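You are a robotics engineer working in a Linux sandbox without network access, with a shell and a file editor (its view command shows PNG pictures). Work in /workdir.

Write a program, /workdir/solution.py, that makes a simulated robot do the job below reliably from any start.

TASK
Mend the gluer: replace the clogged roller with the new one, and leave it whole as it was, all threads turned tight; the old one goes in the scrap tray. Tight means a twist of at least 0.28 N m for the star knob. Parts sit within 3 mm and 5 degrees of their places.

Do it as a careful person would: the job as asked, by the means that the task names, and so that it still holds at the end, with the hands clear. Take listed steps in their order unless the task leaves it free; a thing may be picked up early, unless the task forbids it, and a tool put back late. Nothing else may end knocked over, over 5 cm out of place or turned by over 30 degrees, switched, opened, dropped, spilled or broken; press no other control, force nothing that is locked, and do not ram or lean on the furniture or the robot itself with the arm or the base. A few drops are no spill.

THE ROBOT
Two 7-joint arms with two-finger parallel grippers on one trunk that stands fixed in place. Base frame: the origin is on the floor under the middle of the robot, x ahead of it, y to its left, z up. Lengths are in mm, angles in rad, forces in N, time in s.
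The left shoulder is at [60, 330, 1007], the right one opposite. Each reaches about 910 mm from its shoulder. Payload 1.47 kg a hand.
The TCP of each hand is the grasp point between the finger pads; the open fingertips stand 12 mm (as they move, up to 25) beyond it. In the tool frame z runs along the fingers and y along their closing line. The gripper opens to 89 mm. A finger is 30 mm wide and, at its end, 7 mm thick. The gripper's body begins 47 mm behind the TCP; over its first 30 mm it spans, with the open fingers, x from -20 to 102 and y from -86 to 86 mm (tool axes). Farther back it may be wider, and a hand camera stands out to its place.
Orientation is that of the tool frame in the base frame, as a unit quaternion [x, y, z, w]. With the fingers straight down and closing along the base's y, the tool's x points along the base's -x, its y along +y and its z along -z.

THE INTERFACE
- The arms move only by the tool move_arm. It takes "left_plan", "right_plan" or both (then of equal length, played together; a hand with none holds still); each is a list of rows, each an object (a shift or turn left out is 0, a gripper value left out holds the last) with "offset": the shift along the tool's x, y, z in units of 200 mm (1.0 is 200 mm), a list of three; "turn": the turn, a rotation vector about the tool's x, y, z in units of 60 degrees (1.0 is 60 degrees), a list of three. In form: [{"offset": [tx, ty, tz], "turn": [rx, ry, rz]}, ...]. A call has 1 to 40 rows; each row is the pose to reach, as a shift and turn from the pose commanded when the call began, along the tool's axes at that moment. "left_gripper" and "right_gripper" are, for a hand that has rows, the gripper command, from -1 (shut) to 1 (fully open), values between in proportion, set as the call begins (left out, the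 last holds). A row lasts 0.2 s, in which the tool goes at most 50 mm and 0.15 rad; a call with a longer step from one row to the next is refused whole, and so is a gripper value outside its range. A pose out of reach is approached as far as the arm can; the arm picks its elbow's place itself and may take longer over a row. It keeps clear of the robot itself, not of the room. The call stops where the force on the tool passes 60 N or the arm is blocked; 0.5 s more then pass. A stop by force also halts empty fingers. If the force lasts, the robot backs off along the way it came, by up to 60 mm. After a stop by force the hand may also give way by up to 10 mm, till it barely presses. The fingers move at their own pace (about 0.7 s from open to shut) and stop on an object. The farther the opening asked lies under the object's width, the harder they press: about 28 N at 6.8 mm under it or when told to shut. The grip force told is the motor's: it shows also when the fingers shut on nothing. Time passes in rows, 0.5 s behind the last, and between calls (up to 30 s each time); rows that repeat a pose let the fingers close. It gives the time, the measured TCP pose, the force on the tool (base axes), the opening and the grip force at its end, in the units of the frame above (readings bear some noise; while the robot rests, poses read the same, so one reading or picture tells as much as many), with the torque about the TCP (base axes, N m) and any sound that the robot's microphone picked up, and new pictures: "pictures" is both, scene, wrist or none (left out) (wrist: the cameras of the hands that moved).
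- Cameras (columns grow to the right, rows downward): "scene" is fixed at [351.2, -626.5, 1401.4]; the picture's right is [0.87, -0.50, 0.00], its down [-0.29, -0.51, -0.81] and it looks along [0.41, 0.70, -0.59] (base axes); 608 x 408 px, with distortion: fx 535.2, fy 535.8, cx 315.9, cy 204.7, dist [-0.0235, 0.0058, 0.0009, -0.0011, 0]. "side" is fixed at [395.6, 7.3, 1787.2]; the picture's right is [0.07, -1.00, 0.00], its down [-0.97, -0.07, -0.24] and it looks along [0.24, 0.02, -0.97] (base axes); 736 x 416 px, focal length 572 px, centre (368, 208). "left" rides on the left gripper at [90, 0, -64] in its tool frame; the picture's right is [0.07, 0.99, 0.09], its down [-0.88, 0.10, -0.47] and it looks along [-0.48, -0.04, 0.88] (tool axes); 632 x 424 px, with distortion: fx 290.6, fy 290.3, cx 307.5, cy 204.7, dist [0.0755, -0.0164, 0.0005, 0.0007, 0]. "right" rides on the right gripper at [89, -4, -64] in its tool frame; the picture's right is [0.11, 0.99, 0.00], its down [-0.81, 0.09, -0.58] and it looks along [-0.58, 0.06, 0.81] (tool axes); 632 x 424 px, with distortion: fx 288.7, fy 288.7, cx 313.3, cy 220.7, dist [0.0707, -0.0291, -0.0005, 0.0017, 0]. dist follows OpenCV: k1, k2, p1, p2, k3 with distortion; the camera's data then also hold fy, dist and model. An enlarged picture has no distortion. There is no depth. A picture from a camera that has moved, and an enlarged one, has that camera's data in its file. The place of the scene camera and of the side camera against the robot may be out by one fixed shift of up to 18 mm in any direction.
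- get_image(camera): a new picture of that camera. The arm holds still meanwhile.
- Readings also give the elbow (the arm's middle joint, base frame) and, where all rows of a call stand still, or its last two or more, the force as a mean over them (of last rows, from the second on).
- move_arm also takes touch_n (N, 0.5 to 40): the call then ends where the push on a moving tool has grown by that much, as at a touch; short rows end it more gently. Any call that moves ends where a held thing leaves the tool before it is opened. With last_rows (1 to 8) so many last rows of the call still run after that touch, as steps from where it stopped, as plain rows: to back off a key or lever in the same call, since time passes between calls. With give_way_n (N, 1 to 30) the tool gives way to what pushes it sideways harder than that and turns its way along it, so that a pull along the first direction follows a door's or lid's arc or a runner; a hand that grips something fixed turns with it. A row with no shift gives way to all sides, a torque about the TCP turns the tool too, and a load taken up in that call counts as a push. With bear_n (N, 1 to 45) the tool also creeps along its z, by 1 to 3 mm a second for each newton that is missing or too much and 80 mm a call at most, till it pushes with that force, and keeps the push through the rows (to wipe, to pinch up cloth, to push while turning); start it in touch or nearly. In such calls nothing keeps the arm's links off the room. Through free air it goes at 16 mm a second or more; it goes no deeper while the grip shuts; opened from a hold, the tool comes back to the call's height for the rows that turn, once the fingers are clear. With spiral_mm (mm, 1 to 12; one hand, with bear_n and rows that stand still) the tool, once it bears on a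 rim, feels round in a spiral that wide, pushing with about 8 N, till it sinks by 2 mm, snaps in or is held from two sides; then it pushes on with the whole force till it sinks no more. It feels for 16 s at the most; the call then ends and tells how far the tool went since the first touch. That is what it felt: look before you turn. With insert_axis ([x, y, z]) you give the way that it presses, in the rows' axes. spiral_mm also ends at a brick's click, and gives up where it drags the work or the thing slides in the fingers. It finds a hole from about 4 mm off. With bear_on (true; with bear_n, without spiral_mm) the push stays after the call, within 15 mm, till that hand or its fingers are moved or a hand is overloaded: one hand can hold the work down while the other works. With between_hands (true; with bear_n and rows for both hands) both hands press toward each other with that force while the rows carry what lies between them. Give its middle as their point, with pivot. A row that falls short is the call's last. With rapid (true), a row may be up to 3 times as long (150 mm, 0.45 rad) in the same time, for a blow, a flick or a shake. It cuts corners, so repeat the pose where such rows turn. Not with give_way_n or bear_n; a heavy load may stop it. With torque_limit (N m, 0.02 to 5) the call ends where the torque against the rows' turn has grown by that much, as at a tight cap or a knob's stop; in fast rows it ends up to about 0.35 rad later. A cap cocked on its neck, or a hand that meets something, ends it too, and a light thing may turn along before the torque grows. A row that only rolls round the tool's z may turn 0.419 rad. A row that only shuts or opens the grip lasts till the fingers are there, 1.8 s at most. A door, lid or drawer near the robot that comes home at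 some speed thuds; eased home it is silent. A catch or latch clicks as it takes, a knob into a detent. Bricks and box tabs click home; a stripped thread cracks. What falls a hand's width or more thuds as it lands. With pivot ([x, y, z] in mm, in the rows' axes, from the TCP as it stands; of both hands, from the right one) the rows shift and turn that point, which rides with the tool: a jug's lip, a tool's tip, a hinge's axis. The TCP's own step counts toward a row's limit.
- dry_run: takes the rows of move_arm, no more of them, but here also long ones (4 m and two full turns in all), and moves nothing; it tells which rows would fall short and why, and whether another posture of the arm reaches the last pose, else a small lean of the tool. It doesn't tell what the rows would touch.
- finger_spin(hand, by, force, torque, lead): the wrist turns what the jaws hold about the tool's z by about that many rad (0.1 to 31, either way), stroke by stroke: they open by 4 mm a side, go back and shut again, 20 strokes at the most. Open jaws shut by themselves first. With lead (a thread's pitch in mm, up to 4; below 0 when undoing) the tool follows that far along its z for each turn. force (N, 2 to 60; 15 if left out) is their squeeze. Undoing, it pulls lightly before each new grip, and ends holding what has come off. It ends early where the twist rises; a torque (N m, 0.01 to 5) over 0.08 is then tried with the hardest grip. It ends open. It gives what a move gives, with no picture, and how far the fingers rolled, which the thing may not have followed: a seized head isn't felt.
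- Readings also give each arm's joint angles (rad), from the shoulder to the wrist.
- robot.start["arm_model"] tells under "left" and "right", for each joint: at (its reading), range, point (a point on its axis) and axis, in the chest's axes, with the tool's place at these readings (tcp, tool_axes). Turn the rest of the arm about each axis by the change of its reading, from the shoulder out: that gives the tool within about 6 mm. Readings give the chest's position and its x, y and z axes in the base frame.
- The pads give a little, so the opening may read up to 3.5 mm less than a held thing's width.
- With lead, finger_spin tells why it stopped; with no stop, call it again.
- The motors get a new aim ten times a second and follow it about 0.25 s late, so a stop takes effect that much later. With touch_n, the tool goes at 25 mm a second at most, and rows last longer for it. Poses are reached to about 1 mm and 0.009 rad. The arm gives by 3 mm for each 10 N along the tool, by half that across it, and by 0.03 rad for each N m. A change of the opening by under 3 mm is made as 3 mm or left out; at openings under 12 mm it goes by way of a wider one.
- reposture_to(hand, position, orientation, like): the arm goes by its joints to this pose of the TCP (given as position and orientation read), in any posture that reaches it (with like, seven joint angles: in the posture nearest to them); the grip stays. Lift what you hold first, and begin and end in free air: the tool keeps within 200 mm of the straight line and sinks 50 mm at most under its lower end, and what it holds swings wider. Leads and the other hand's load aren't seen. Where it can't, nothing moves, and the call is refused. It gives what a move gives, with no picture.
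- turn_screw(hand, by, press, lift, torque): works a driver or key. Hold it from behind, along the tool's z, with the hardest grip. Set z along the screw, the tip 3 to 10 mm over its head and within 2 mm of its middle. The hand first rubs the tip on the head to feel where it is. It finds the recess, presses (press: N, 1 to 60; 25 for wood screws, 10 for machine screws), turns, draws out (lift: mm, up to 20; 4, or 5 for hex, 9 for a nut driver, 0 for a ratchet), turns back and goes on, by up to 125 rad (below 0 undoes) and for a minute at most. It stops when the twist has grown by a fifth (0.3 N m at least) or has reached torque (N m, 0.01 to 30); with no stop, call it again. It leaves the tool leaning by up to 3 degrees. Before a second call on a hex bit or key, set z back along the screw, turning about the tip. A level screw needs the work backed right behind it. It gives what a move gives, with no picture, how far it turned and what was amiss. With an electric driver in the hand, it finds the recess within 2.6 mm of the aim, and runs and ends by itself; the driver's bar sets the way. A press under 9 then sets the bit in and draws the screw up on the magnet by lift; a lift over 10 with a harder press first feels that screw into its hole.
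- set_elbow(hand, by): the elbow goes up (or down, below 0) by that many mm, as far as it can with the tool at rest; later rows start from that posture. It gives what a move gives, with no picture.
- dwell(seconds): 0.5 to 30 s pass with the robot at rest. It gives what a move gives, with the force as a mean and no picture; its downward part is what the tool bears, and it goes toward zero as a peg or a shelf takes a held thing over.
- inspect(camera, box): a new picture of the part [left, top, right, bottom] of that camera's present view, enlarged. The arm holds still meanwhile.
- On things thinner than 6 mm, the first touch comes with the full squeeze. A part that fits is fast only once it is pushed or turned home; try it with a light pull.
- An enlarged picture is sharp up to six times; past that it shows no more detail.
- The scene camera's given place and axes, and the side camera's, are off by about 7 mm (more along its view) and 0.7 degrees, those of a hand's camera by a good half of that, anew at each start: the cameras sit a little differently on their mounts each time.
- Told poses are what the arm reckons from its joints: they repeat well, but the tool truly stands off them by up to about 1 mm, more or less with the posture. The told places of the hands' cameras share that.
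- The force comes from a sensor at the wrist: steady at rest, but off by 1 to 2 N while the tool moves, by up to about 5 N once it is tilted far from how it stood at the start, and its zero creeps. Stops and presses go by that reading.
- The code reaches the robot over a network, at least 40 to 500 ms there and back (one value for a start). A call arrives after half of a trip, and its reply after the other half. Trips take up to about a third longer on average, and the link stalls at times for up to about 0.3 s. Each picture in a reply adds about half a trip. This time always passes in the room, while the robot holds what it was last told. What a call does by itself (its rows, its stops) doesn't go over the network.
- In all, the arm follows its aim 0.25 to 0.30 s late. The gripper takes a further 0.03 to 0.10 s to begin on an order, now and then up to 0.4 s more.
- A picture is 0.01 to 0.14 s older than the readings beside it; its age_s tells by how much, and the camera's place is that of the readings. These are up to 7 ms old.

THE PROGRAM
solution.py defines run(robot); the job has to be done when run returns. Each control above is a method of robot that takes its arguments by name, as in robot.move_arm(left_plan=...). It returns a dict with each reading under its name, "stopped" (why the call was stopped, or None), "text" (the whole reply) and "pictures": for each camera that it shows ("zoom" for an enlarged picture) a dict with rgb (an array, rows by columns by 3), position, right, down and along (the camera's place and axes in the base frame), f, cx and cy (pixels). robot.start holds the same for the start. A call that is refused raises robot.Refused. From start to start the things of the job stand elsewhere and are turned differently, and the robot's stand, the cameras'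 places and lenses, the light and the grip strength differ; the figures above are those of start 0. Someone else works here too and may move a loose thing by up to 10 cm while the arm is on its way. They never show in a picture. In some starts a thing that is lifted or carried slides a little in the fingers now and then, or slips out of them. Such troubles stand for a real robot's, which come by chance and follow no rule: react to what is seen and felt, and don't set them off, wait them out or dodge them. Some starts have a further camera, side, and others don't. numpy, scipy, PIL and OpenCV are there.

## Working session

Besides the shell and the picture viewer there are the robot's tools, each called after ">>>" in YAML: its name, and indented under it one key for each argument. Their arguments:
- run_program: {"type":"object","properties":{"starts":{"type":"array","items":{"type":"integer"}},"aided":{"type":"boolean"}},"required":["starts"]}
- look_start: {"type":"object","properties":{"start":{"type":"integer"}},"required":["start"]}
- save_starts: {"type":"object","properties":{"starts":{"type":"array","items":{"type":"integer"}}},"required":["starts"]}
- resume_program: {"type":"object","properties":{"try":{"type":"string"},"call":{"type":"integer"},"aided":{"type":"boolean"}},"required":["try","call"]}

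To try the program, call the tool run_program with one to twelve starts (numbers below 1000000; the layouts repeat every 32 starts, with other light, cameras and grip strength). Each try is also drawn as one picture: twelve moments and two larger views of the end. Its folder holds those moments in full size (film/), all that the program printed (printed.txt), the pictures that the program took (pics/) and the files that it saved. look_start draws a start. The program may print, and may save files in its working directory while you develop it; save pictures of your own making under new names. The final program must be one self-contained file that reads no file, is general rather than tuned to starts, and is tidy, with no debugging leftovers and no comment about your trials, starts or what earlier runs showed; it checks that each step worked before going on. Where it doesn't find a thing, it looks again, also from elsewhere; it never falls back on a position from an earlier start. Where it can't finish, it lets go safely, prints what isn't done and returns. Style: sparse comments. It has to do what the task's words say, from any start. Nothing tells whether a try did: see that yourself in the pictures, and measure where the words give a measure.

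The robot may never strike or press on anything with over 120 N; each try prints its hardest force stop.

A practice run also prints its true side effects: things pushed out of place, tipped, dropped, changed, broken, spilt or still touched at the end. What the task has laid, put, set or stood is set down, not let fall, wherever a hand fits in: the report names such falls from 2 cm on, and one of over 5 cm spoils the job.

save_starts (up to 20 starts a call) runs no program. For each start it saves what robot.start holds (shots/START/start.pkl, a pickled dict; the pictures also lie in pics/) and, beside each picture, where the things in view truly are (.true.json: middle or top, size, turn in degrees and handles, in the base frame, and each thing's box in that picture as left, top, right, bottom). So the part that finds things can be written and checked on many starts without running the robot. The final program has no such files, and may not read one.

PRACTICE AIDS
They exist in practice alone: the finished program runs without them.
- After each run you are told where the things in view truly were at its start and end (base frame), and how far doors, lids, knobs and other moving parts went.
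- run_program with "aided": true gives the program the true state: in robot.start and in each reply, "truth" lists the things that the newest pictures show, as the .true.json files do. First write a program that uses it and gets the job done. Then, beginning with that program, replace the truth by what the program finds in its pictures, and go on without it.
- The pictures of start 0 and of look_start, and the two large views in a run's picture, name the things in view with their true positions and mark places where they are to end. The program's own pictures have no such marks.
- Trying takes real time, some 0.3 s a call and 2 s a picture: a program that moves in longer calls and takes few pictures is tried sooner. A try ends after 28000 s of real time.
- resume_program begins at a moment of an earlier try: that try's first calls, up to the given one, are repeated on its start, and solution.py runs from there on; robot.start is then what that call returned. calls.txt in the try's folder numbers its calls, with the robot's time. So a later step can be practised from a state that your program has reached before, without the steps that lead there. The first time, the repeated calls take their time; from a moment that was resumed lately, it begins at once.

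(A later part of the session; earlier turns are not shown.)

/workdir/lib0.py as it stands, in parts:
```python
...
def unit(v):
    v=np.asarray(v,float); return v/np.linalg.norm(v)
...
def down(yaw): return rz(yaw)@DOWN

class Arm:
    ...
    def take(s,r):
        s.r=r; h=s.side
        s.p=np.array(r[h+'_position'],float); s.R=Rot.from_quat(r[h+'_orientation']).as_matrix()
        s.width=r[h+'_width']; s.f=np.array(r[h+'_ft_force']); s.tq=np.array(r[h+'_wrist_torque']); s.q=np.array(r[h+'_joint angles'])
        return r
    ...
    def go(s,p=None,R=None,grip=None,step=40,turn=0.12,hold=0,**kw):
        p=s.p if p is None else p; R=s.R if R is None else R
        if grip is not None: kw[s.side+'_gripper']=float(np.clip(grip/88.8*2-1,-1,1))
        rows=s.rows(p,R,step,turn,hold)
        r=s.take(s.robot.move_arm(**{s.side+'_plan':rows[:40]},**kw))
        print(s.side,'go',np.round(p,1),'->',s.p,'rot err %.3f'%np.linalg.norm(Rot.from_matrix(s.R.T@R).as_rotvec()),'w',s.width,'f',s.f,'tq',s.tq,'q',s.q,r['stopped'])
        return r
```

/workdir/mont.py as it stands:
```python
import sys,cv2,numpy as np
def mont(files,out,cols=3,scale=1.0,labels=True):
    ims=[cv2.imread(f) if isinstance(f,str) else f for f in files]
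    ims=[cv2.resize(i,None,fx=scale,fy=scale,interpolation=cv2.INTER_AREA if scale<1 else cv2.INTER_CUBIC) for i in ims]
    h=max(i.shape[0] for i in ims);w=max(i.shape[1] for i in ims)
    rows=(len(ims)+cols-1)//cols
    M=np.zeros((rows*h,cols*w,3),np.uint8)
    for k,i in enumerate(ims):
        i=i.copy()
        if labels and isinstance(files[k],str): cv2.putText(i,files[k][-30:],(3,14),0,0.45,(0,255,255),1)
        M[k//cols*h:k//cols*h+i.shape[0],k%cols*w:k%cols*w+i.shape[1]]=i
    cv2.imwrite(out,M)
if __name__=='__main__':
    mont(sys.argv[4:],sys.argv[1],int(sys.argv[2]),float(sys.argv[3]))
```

View /workdir/v/a.png

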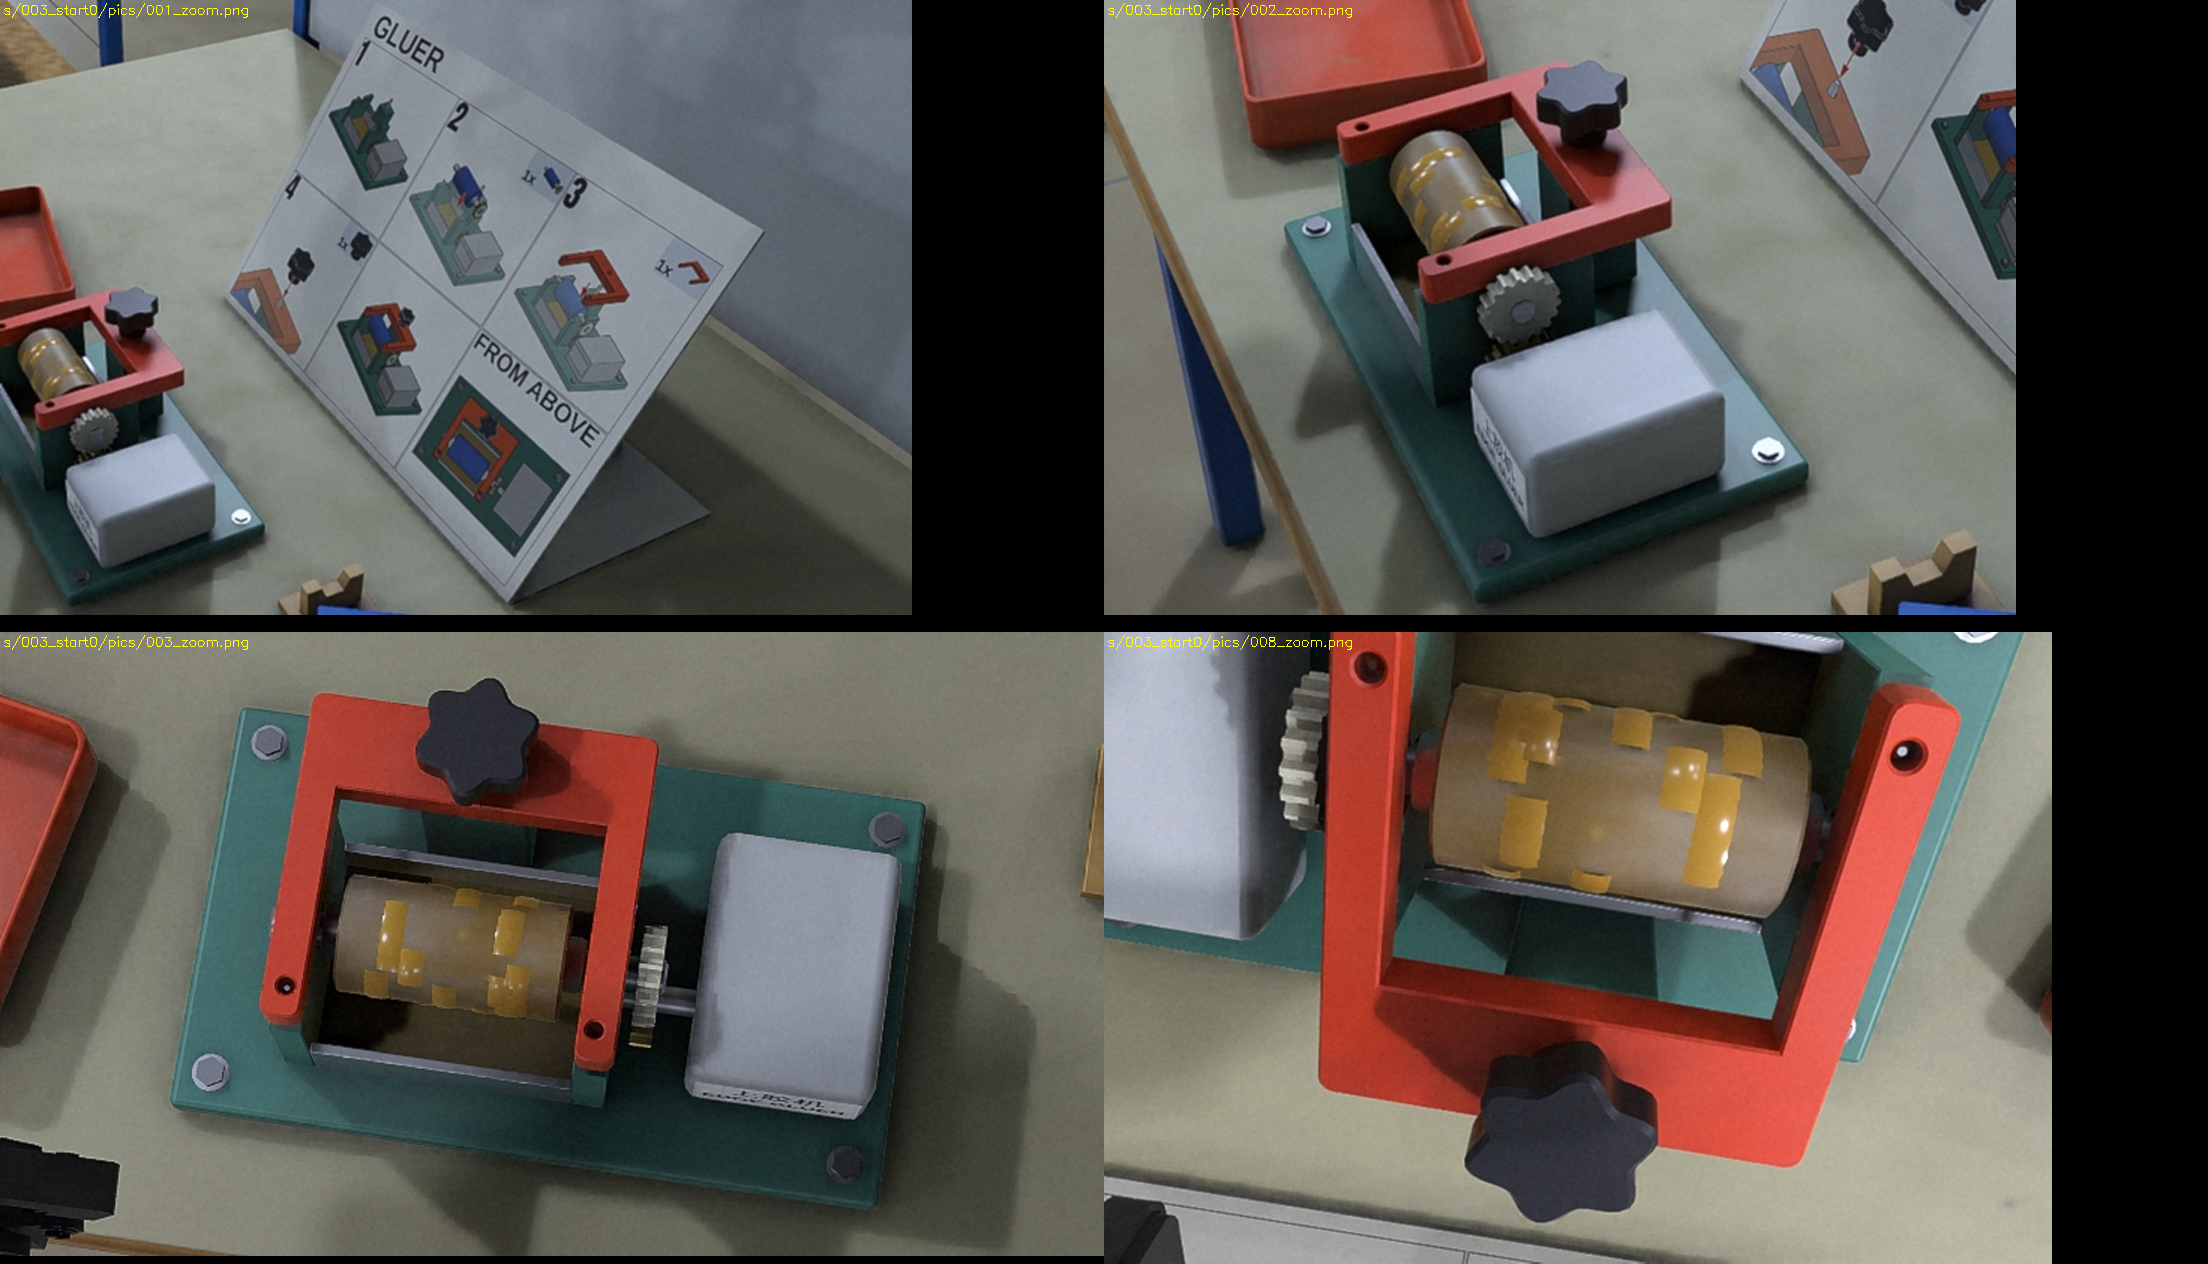

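View /workdir/v/b.png

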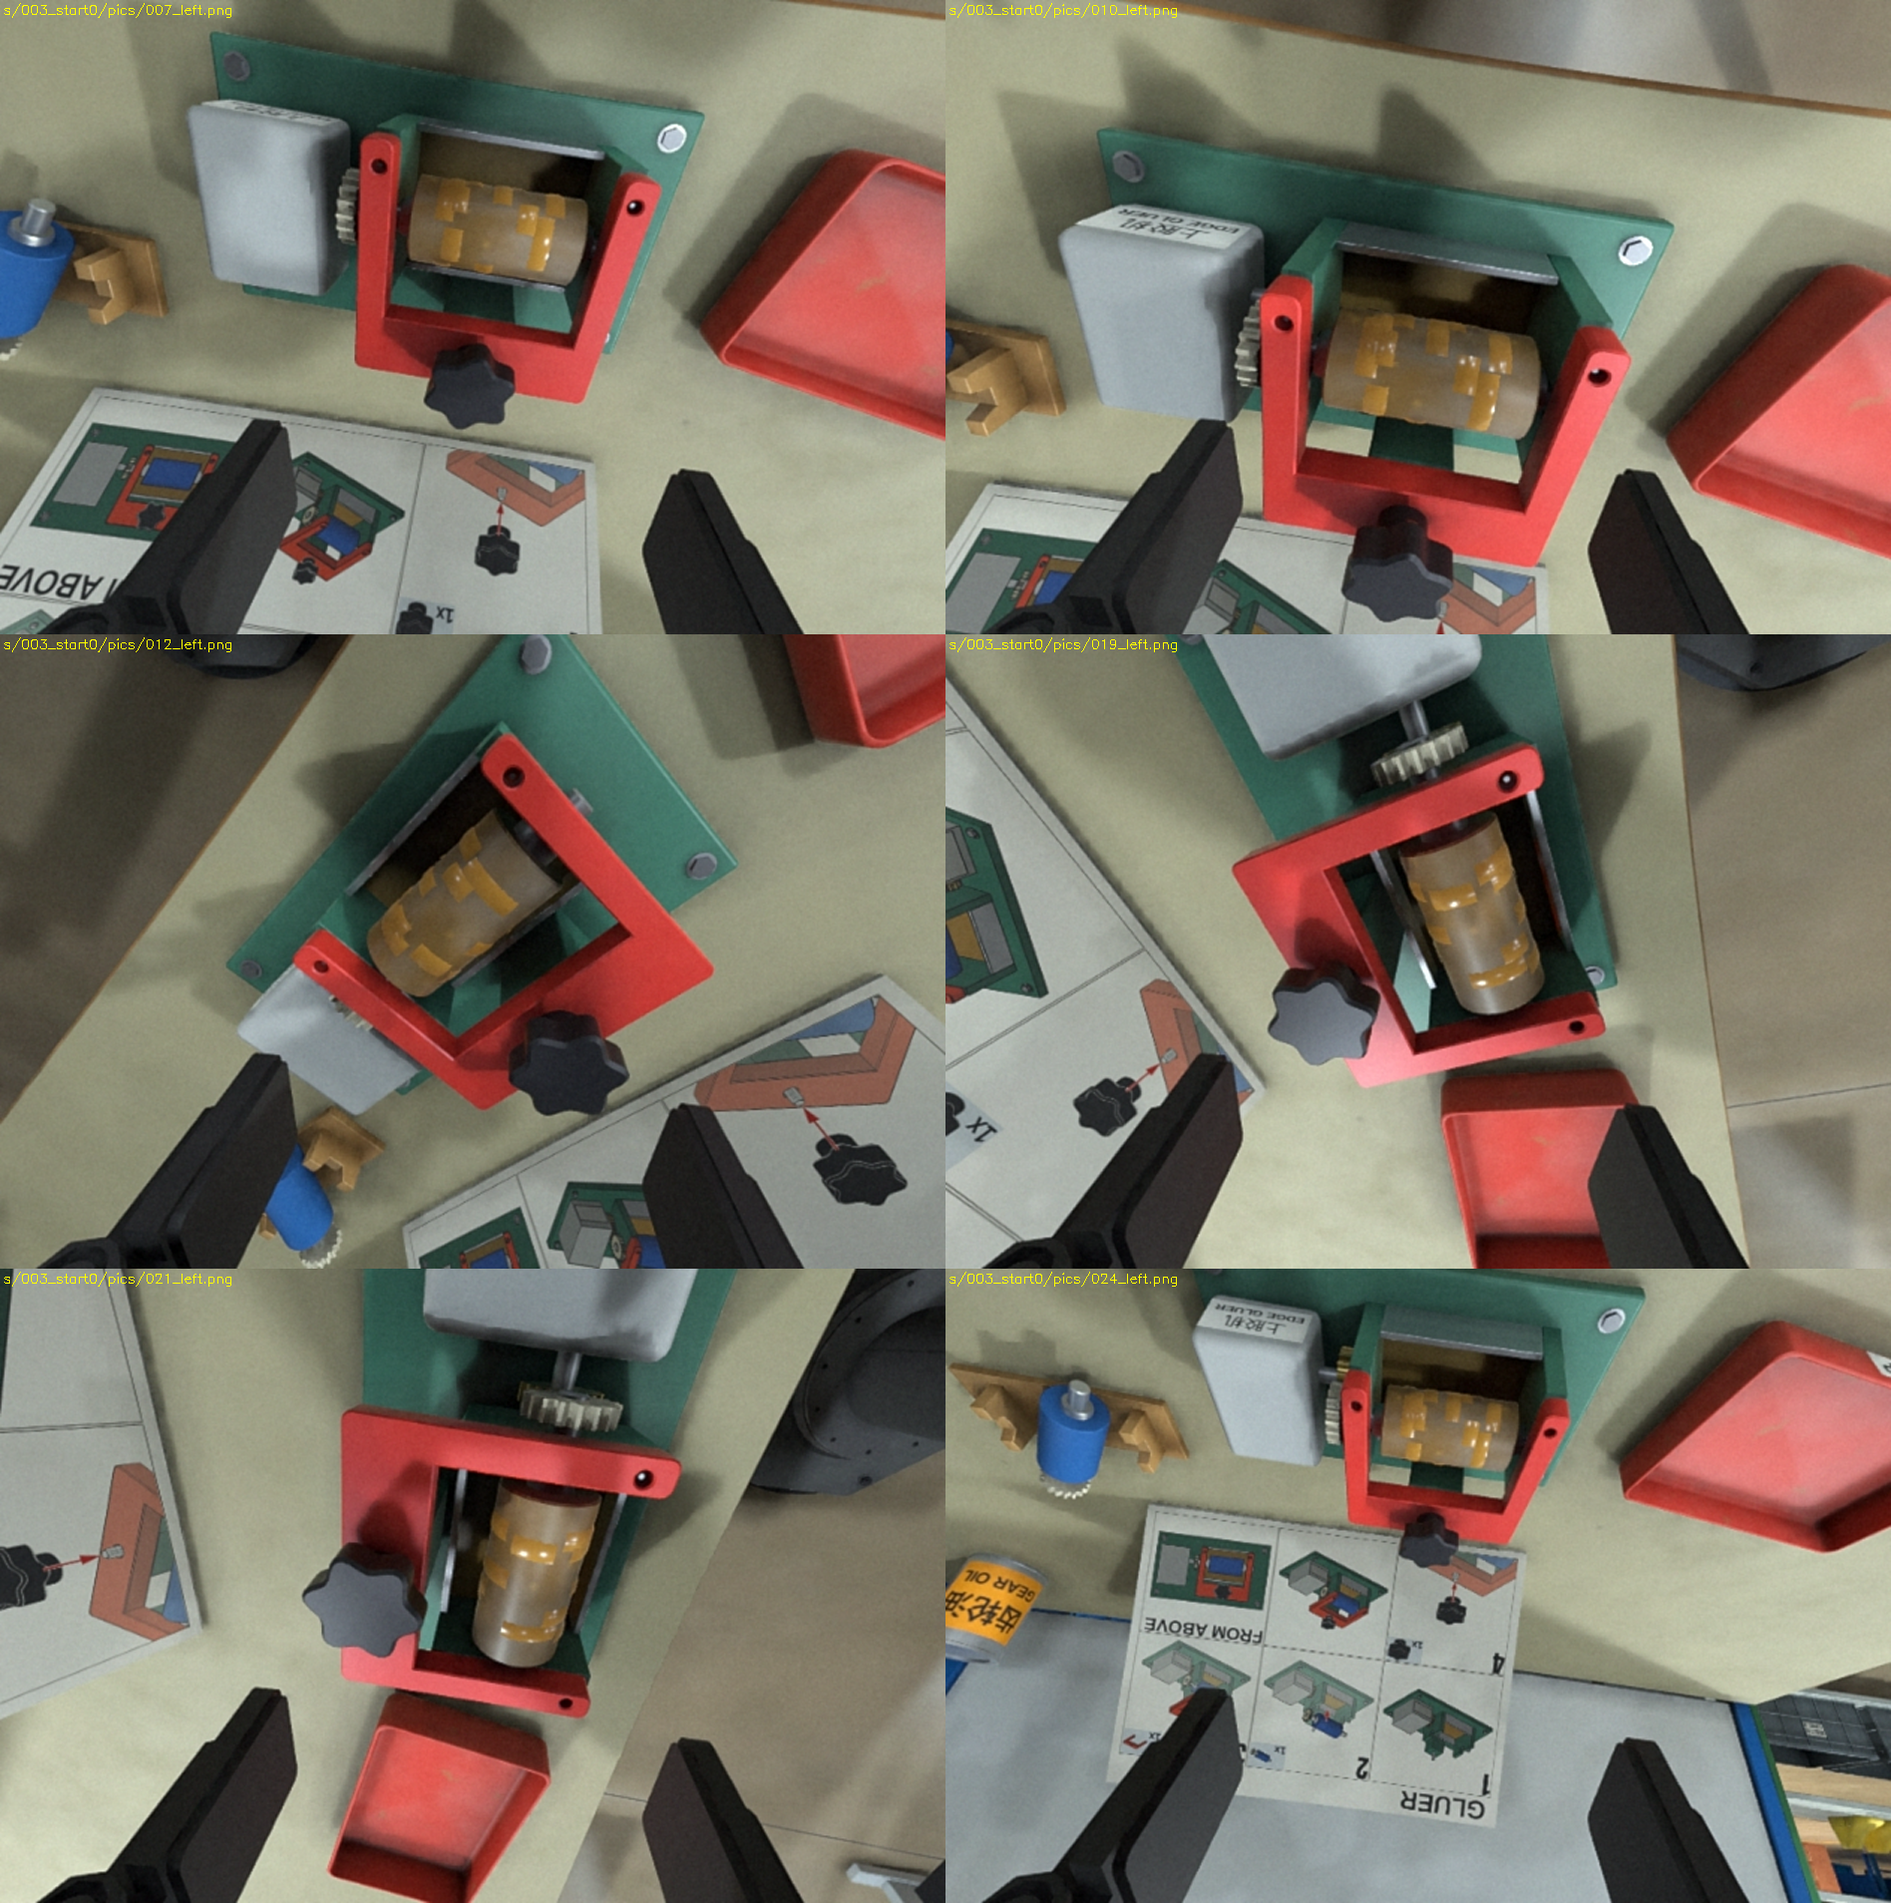

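View /workdir/v/c.png

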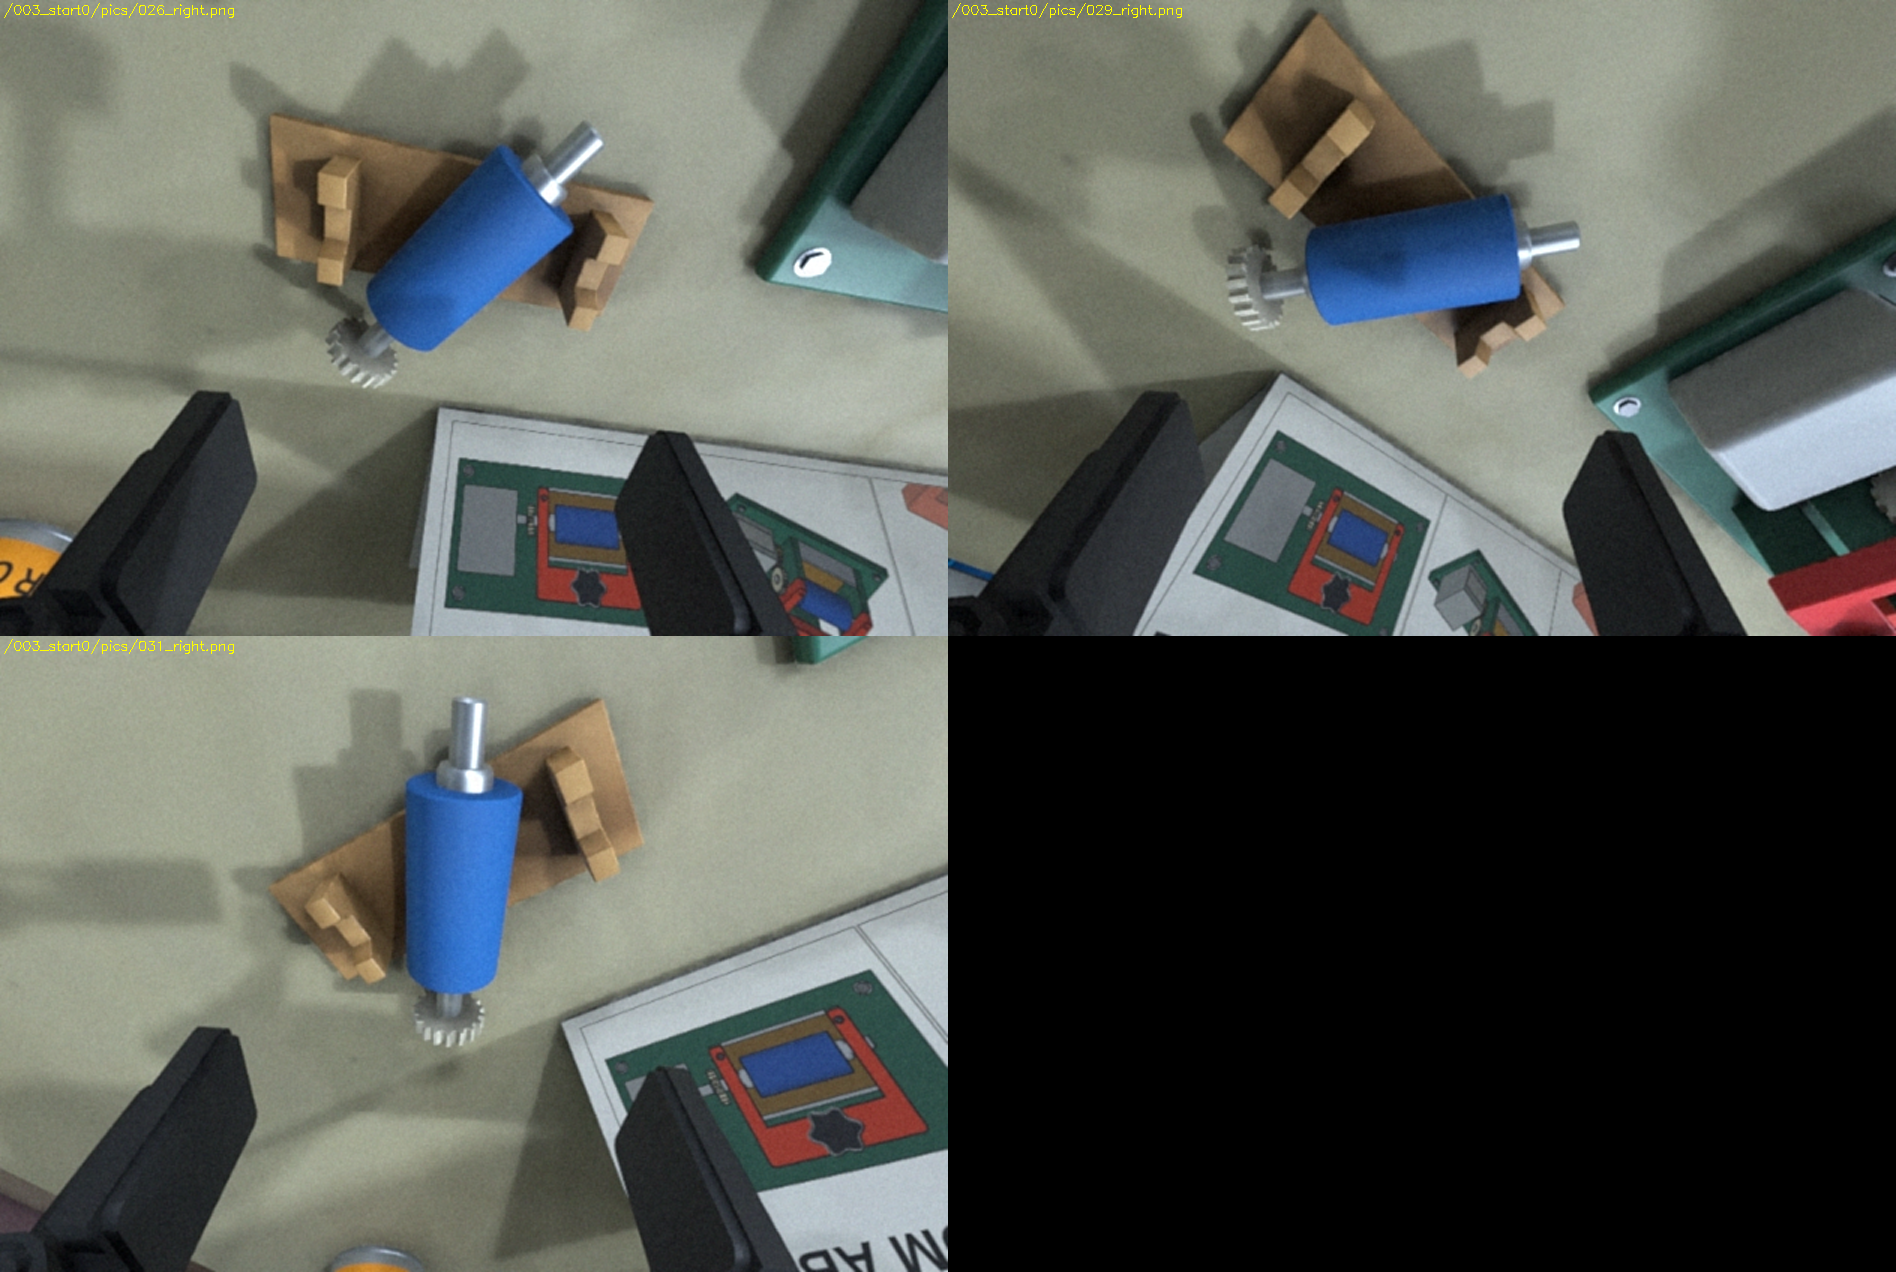

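```bash
cd /workdir; cat > kin0.py <<'E'
import numpy as np,pickle,json,glob
from scipy.spatial.transform import Rotation as Rot
from lib0 import *
def rod(a,t):
    K=np.array([[0,-a[2],a[1]],[a[2],0,-a[0]],[-a[1],a[0],0]]); return np.eye(3)+np.sin(t)*K+(1-np.cos(t))*K@K
class Kin:
    def __init__(s,start,side):
        m=start['arm_model'][side]; s.at=np.array(m['at']); s.rng=np.array(m['range']); c=np.array(start['chest position'])
        s.pt=np.array(m['point'])+c; s.ax=np.array([unit(a) for a in m['axis']]); s.tcp=np.array(m['tcp'])+c; s.R=np.array(m['tool_axes']).T
    def fk(s,q):
        R=np.eye(3);t=np.zeros(3);P=[];A=[]
        for p,a,d in zip(s.pt,s.ax,q-s.at):
            P.append(R@p+t);A.append(R@a);r=rod(a,d);t=t+R@(p-r@p);R=R@r
        return R@s.tcp+t,R@s.R,np.array(P),np.array(A)
def truth(s):
    th={}
    for f in glob.glob(f'shots/{s}/pics/*.true.json'):
        for t in json.load(open(f))['things']: th[t['name']]=t
    return th
if __name__=='__main__':
    np.set_printoptions(precision=3,suppress=True)
    st=pickle.load(open('shots/0/start.pkl','rb'))
    for side in('left','right'):
        k=Kin(st,side); p,R,P,A=k.fk(np.zeros(7)); print(side,p,R,P,A,sep='\n')
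    k=Kin(st,'right'); print(k.fk(np.array([-0.576,1.491,1.801,1.253,-1.567,1.813,-1.761]))[:2])
    for s in range(32):
        T=truth(s); o=[]
        for n in('star knob','clogged roller','roller','cem scrap'):
            c=np.array(T[n].get('centre',T[n].get('top')),float)
            for sh in([60,330,1007],[60,-330,1007]):
                d=c+[0,0,247]-sh; o.append(np.hypot(np.hypot(d[0],d[1])-76,d[2]))
        print(s,' | '.join('%4.0f %4.0f'%(o[i],o[i+1]) for i in range(0,8,2)))
E
python3 kin0.py
```

```text
left
[ -41.053  329.88  1889.278]
[[-1. -0.  0.]
 [ 0. -1.  0.]
 [ 0.  0.  1.]]
[[  60.     329.9   1007.   ]
 [  60.     329.9   1007.   ]
 [  60.006  329.864 1299.992]
 [ 112.547  329.903 1299.967]
 [  35.004  329.848 1642.475]
 [  35.004  329.848 1642.475]
 [ -41.01   329.888 1739.578]]
[[ 0.  0. -1.]
 [ 0.  1.  0.]
 [-0.  0. -1.]
 [ 0.  1. -0.]
 [-0. -0. -1.]
 [ 0.  1. -0.]
 [-0. -0. -1.]]
right
[ -40.923 -330.13  1889.338]
[[-1. -0. -0.]
 [ 0. -1. -0.]
 [-0. -0.  1.]]
[[  60.    -330.1   1007.   ]
 [  60.    -330.1   1007.   ]
 [  60.026 -330.062 1299.993]
 [ 112.533 -330.131 1300.016]
 [  35.066 -330.129 1642.541]
 [  35.066 -330.129 1642.541]
 [ -40.901 -330.115 1739.538]]
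[[ 0.  0.  1.]
 [ 0.  1.  0.]
 [ 0. -0.  1.]
 [ 0.  1.  0.]
 [ 0. -0.  1.]
 [ 0.  1.  0.]
 [-0. -0.  1.]]
(array([ 697.284, -246.806,  878.405]), array([[-0.769,  0.64 ,  0.002],
       [ 0.64 ,  0.769,  0.   ],
       [-0.001,  0.001, -1.   ]]))
0  602  661 |  541  605 |  782  566 |  524  812
1  588  675 |  528  617 |  679  505 |  565  888
2  618  682 |  560  623 |  823  567 |  528  848
3  643  645 |  589  582 |  824  612 |  503  752
4  550  717 |  490  659 |  751  633 |  486  903
5  605  684 |  547  624 |  806  635 |  606  854
6  584  716 |  522  658 |  697  507 |  530  852
7  590  687 |  527  632 |  650  469 |  535  872
8  546  680 |  487  624 |  688  607 |  534  843
9  634  609 |  576  550 |  780  525 |  553  775
10  594  680 |  535  621 |  797  648 |  467  788
11  603  662 |  545  603 |  773  530 |  514  770
12  597  652 |  539  592 |  786  595 |  501  793
13  638  744 |  576  686 |  757  626 |  608  887
14  629  644 |  572  583 |  819  649 |  504  747
15  665  639 |  611  576 |  912  625 |  507  734
16  648  595 |  592  533 |  801  452 |  494  685
17  696  650 |  640  586 |  933  621 |  631  814
18  657  644 |  599  585 |  894  640 |  633  826
19  589  725 |  529  665 |  744  667 |  549  862
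20  530  721 |  468  664 |  683  551 |  417  823
21  577  678 |  519  617 |  734  626 |  489  796
22  678  599 |  623  537 |  878  469 |  547  710
23  599  640 |  543  579 |  712  450 |  488  744
24  564  718 |  502  661 |  711  505 |  532  893
25  575  733 |  514  676 |  755  706 |  601  946
26  657  646 |  598  588 |  823  627 |  548  795
27  534  711 |  471  655 |  599  517 |  561  923
28  686  586 |  631  523 |  768  408 |  518  696
29  561  735 |  500  677 |  724  671 |  455  867
30  632  652 |  575  590 |  793  596 |  515  773
31  655  586 |  599  523 |  745  434 |  476  679
```

```bash
cd /workdir; cat > ex2.py <<'E'
def tr(robot,cam='side'):
    r=robot.get_image(camera=cam)
    T={t['name']:t for t in r['truth']}
    for n in T:
        if 'centre' in T[n] and n in('star knob','bearing yoke','clogged roller','roller'): print('   T',n,T[n]['centre'],T[n]['yaw'],T[n]['tilt'])
    return T
def short(r): return ' / '.join(l for l in r['text'].split('\n') if not l.startswith(('right_','chest','left_elbow','left_orient')))
def run(robot):
    T={t['name']:t for t in robot.start['truth']}
    L=Arm(robot,'left'); R=Arm(robot,'right')
    k=np.array(T['star knob']['centre'],float); ky=T['star knob']['yaw']
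    R.go([450,-300,1100])
    yaw=(ky-15)%60+15
    L.go(k+[0,0,80],down(yaw),grip=60)
    robot.get_image(camera='left')
    L.go(k+[0,0,6],step=15)
    robot.get_image(camera='left')
    L.go(grip=0,hold=3)
    tr(robot,'left')
    for i in range(4):
        r=L.take(robot.finger_spin(hand='left',by=-12.5,force=20,lead=-1.25)); print(short(r)); print([k for k in r])
        tr(robot,'left')
        if L.width<42 and L.r['left_grasp_force']>3: break
    L.go(L.p+[0,0,50],step=10)
    tr(robot,'left')
    robot.inspect(camera='scene',box=[240,150,360,270])
E
cat lib0.py ex2.py > solution.py
```

```text
(no output)
```

>>> run_program:
  starts: [0]
  aided: true

```text
start 0: the program ran to its end; ended at 250 s after 18 calls; force stops 0; side effects: none; picture: runs/004_start0/film.png
truly, at the start (base frame, mm): roller middle [696.0, -246.0, 768.0], turned -38.0 degrees; bearing yoke middle [635.0, 66.0, 822.0], turned -94.0 degrees; star knob middle [677.0, 63.0, 845.0], turned -130.0 degrees; clogged roller middle [614.0, 63.0, 806.0], turned -94.0 degrees; cem scrap top [660.0, 324.0, 744.0], turned -105.0 degrees; scrap tray middle [660.0, 324.0, 758.0], turned -105.0 degrees
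truly, at the end (base frame, mm): roller middle [696.0, -246.0, 768.0], turned -38.0 degrees; bearing yoke middle [636.0, 65.0, 822.0], turned -94.0 degrees; star knob middle [677.0, 63.0, 852.0], turned 51.0 degrees; clogged roller middle [614.0, 63.0, 806.0], turned -94.0 degrees; cem scrap top [660.0, 324.0, 744.0], turned -105.0 degrees; leaflet middle [912.0, -42.0, 873.0], turned -93.0 degrees; scrap tray middle [660.0, 324.0, 758.0], turned -105.0 degrees; roller cradle middle [689.0, -246.0, 758.0], turned -95.0 degrees
36.0, 65.0, 822.0] -94.0 0
   T star knob [677.0, 63.0, 850.0] 62.0 0
   T clogged roller [614.0, 63.0, 806.0] -94.0 0
time: 233.8 / left_position: [677.7, 62.8, 864.2] / left_ft_force: [0.0, -0.2, 0.1] / left_mean force: [0.19, -0.19, 0.14] / left_wrist_torque: [0.04, 0.02, 0.0] / left_width: 58.0 / left_grasp_force: 0.0 / left_joint angles: [2.958, -1.243, -1.789, 1.075, -1.18, 1.538, -0.22] / fingers rolled: -12.444 / strokes: 8 / stopped: it turns too hard, or the strokes slip, at about 1.84 N m
['stopped', 'text', 'time', 'left_position', 'left_orientation', 'left_ft_force', 'left_mean force', 'left_wrist_torque', 'left_width', 'left_grasp_force', 'left_joint angles', 'left_elbow', 'right_position', 'right_orientation', 'right_ft_force', 'right_mean force', 'right_wrist_torque', 'right_width', 'right_grasp_force', 'right_joint angles', 'right_elbow', 'chest position', 'chest axes', 'fingers rolled', 'strokes', 'truth', 'pictures']
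   T roller [696.0, -246.0, 768.0] -38.0 15
   T bearing yoke [636.0, 65.0, 822.0] -94.0 0
   T star knob [677.0, 63.0, 852.0] 54.0 0
   T clogged roller [614.0, 63.0, 806.0] -94.0 0
time: 246.8 / left_position: [677.3, 62.6, 864.0] / left_ft_force: [-0.2, -0.2, 0.1] / left_mean force: [0.13, -0.28, 0.1] / left_wrist_torque: [0.05, -0.01, 0.0] / left_width: 59.2 / left_grasp_force: 0.0 / left_joint angles: [2.957, -1.239, -1.794, 1.079, -1.176, 1.534, -0.168] / fingers rolled: -0.07 / strokes: 2 / stopped: it turns too hard, or the strokes slip, at about 1.93 N m
['stopped', 'text', 'time', 'left_position', 'left_orientation', 'left_ft_force', 'left_mean force', 'left_wrist_torque', 'left_width', 'left_grasp_force', 'left_joint angles', 'left_elbow', 'right_position', 'right_orientation', 'right_ft_force', 'right_mean force', 'right_wrist_torque', 'right_width', 'right_grasp_force', 'right_joint angles', 'right_elbow', 'chest position', 'chest axes', 'fingers rolled', 'strokes', 'truth', 'pictures']
   T roller [696.0, -246.0, 768.0] -38.0 15
   T bearing yoke [636.0, 65.0, 822.0] -94.0 0
   T star knob [677.0, 63.0, 852.0] 51.0 0
   T clogged roller [614.0, 63.0, 806.0] -94.0 0
left go [677.3  62.6 914. ] -> [677.3  62.8 914.5] rot err 0.003 w 59.2 f [-0.1 -0.2  0.1] tq [0.04 0.   0.  ] q [ 2.997 -1.18  -1.77   0.986 -1.14   1.621 -0.201] None
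   T roller [696.0, -246.0, 768.0] -38.0 15
   T bearing yoke [636.0, 65.0, 822.0] -94.0 0
   T star knob [677.0, 63.0, 852.0] 51.0 0
   T clogged roller [614.0, 63.0, 806.0] -94.0 0
```

```bash
cd /workdir; grep -v "^\['stopped" runs/004_start0/printed.txt | grep -v "T roller\|clogged"; P=runs/004_start0/pics; python3 mont.py v/a.png 3 1 $(ls $P/*.png | grep -v 000_)
```

```text
right go [ 450 -300 1100] -> [ 450.1 -300.6 1099.7] rot err 0.002 w 88.8 f [ 0.6 -0.4  0. ] tq [0.05 0.09 0.01] q [ 0.689 -0.339 -0.501  1.953 -0.159  1.489 -2.916] None
left go [677.  63. 925.] -> [677.3  63.9 925.4] rot err 0.003 w 60.0 f [0.  0.  0.1] tq [-0.01  0.    0.  ] q [ 3.061 -1.047 -2.032  0.962 -0.887  1.541 -1.52 ] None
left go [677.  63. 851.] -> [676.9  62.8 850.9] rot err 0.003 w 60.0 f [0.6 1.1 1.8] tq [-0.04 -0.03  0.03] q [ 3.005 -1.121 -2.047  1.105 -0.948  1.395 -1.464] None
left go [676.9  62.8 850.9] -> [676.2  62.3 854.8] rot err 0.004 w 38.8 f [-1.   1.5  6.9] tq [0.12 0.09 0.01] q [ 3.005 -1.117 -2.044  1.101 -0.946  1.4   -1.468] None
   T bearing yoke [636.0, 65.0, 822.0] -94.0 0
   T star knob [677.0, 63.0, 845.0] -130.0 0
time: 81.3 / left_position: [677.3, 63.2, 857.5] / left_ft_force: [0.1, 0.0, 0.1] / left_mean force: [0.15, -0.01, 0.09] / left_wrist_torque: [0.0, 0.03, 0.0] / left_width: 58.0 / left_grasp_force: 0.1 / left_joint angles: [3.021, -1.087, -2.1, 1.098, -0.887, 1.381, 2.967] / fingers rolled: -9.739 / strokes: 8
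   T bearing yoke [636.0, 65.0, 822.0] -94.0 0
   T star knob [677.0, 63.0, 847.0] 67.0 0
time: 156.0 / left_position: [677.5, 62.7, 861.2] / left_ft_force: [0.1, -0.1, 0.2] / left_mean force: [0.09, -0.14, 0.16] / left_wrist_torque: [0.02, 0.03, 0.0] / left_width: 57.5 / left_grasp_force: 0.1 / left_joint angles: [2.958, -1.244, -1.798, 1.073, -1.173, 1.531, -0.168] / fingers rolled: -12.497 / strokes: 6
   T bearing yoke [636.0, 65.0, 822.0] -94.0 0
   T star knob [677.0, 63.0, 850.0] 62.0 0
time: 233.8 / left_position: [677.7, 62.8, 864.2] / left_ft_force: [0.0, -0.2, 0.1] / left_mean force: [0.19, -0.19, 0.14] / left_wrist_torque: [0.04, 0.02, 0.0] / left_width: 58.0 / left_grasp_force: 0.0 / left_joint angles: [2.958, -1.243, -1.789, 1.075, -1.18, 1.538, -0.22] / fingers rolled: -12.444 / strokes: 8 / stopped: it turns too hard, or the strokes slip, at about 1.84 N m
   T bearing yoke [636.0, 65.0, 822.0] -94.0 0
   T star knob [677.0, 63.0, 852.0] 54.0 0
time: 246.8 / left_position: [677.3, 62.6, 864.0] / left_ft_force: [-0.2, -0.2, 0.1] / left_mean force: [0.13, -0.28, 0.1] / left_wrist_torque: [0.05, -0.01, 0.0] / left_width: 59.2 / left_grasp_force: 0.0 / left_joint angles: [2.957, -1.239, -1.794, 1.079, -1.176, 1.534, -0.168] / fingers rolled: -0.07 / strokes: 2 / stopped: it turns too hard, or the strokes slip, at about 1.93 N m
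   T bearing yoke [636.0, 65.0, 822.0] -94.0 0
   T star knob [677.0, 63.0, 852.0] 51.0 0
left go [677.3  62.6 914. ] -> [677.3  62.8 914.5] rot err 0.003 w 59.2 f [-0.1 -0.2  0.1] tq [0.04 0.   0.  ] q [ 2.997 -1.18  -1.77   0.986 -1.14   1.621 -0.201] None
   T bearing yoke [636.0, 65.0, 822.0] -94.0 0
   T star knob [677.0, 63.0, 852.0] 51.0 0
```

View /workdir/v/a.png

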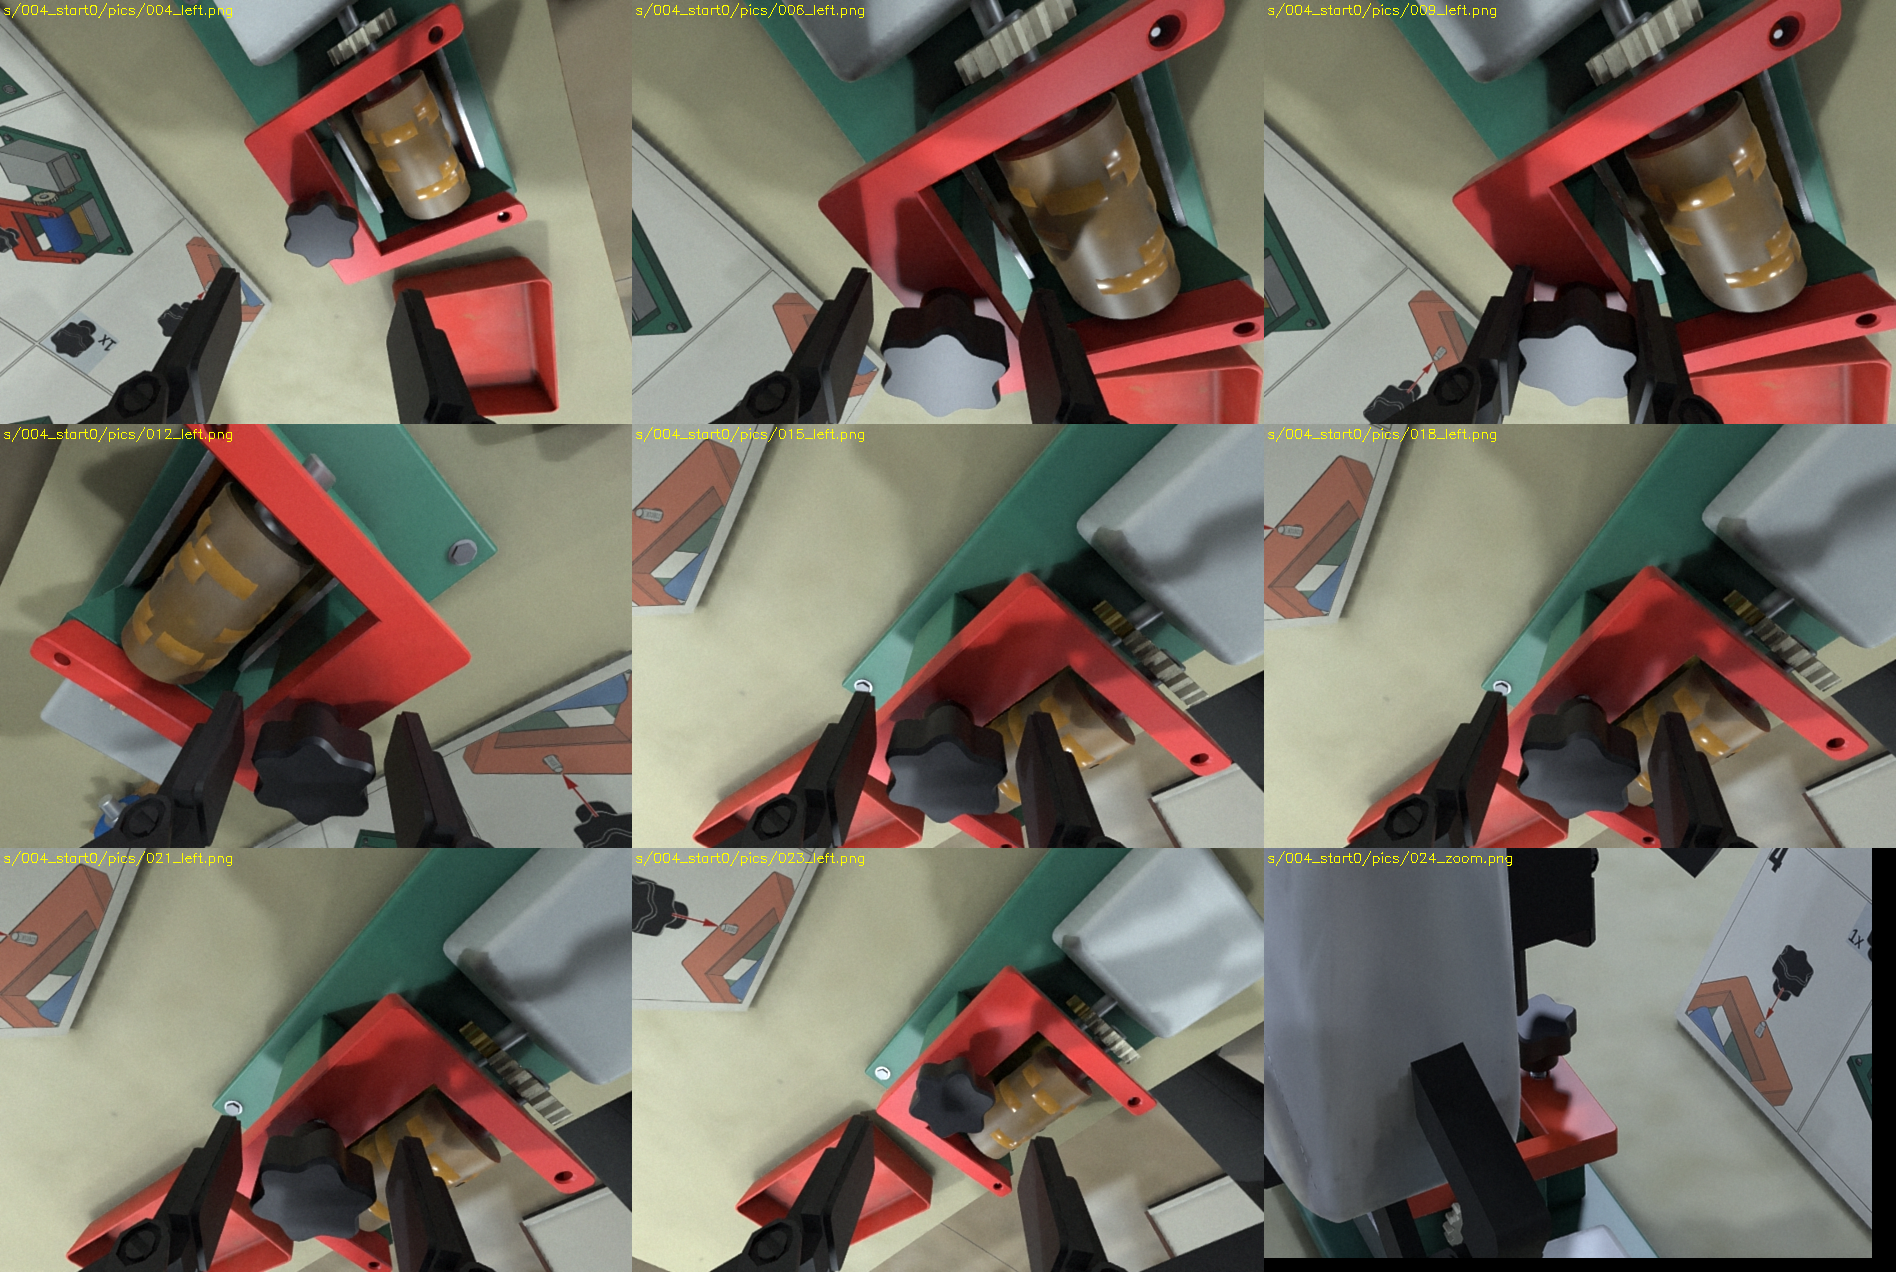

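```bash
cd /workdir; cat runs/004_start0/calls.txt | tr '\n' ';'; cat > exh.py <<'E'
def tr(robot,cam='side',names=('star knob','bearing yoke','clogged roller','roller')):
    r=robot.get_image(camera=cam)
    T={t['name']:t for t in r['truth']}
    print('   T',*[(n,T[n]['centre'],T[n]['yaw'],T[n]['tilt']) for n in names if n in T])
    return T
def short(r,h='left'): return ' / '.join(l for l in r['text'].split('\n') if not l.startswith(('right_' if h=='left' else 'left_','chest',h+'_elbow',h+'_orient')))
def yawof(R): return math.degrees(math.atan2(-R[1,0],-R[0,0]))
E
cat > ex3.py <<'E'
def run(robot):
    L=Arm(robot,'left')
    print(yawof(L.R),L.p)
    K=('star knob',)
    tr(robot,'left',K)
    y=yawof(L.R); p=L.p.copy()
    for i in range(8):
        L.go(p,down(y-120),grip=58,turn=0.3)
        L.go(grip=0,hold=2)
        for j in (-90,-60,-30,0):
            L.go(p,down(y+j),turn=0.2,hold=2,torque_limit=0.5)
        L.go(p+[0,0,3],hold=3)
        tr(robot,'left',K)
        if L.f[2]>-2.5: break
        L.go(p)
        L.go(grip=58,hold=1)
        p=p+[0,0,1.25/3]
    L.go(L.p+[0,0,50],step=10)
    tr(robot,'left',K)
E
cat lib0.py exh.py ex3.py > solution.py
```

```text
1 1.9 s move_arm;2 5.1 s move_arm;3 5.3 s get_image;4 8.0 s move_arm;5 8.3 s get_image;6 10.4 s move_arm;7 10.6 s get_image;8 81.3 s finger_spin;9 81.6 s get_image;10 156.0 s finger_spin;11 156.3 s get_image;12 233.8 s finger_spin;13 234.1 s get_image;14 246.8 s finger_spin;15 247.1 s get_image;16 249.0 s move_arm;17 249.2 s get_image;18 249.6 s inspect;
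```

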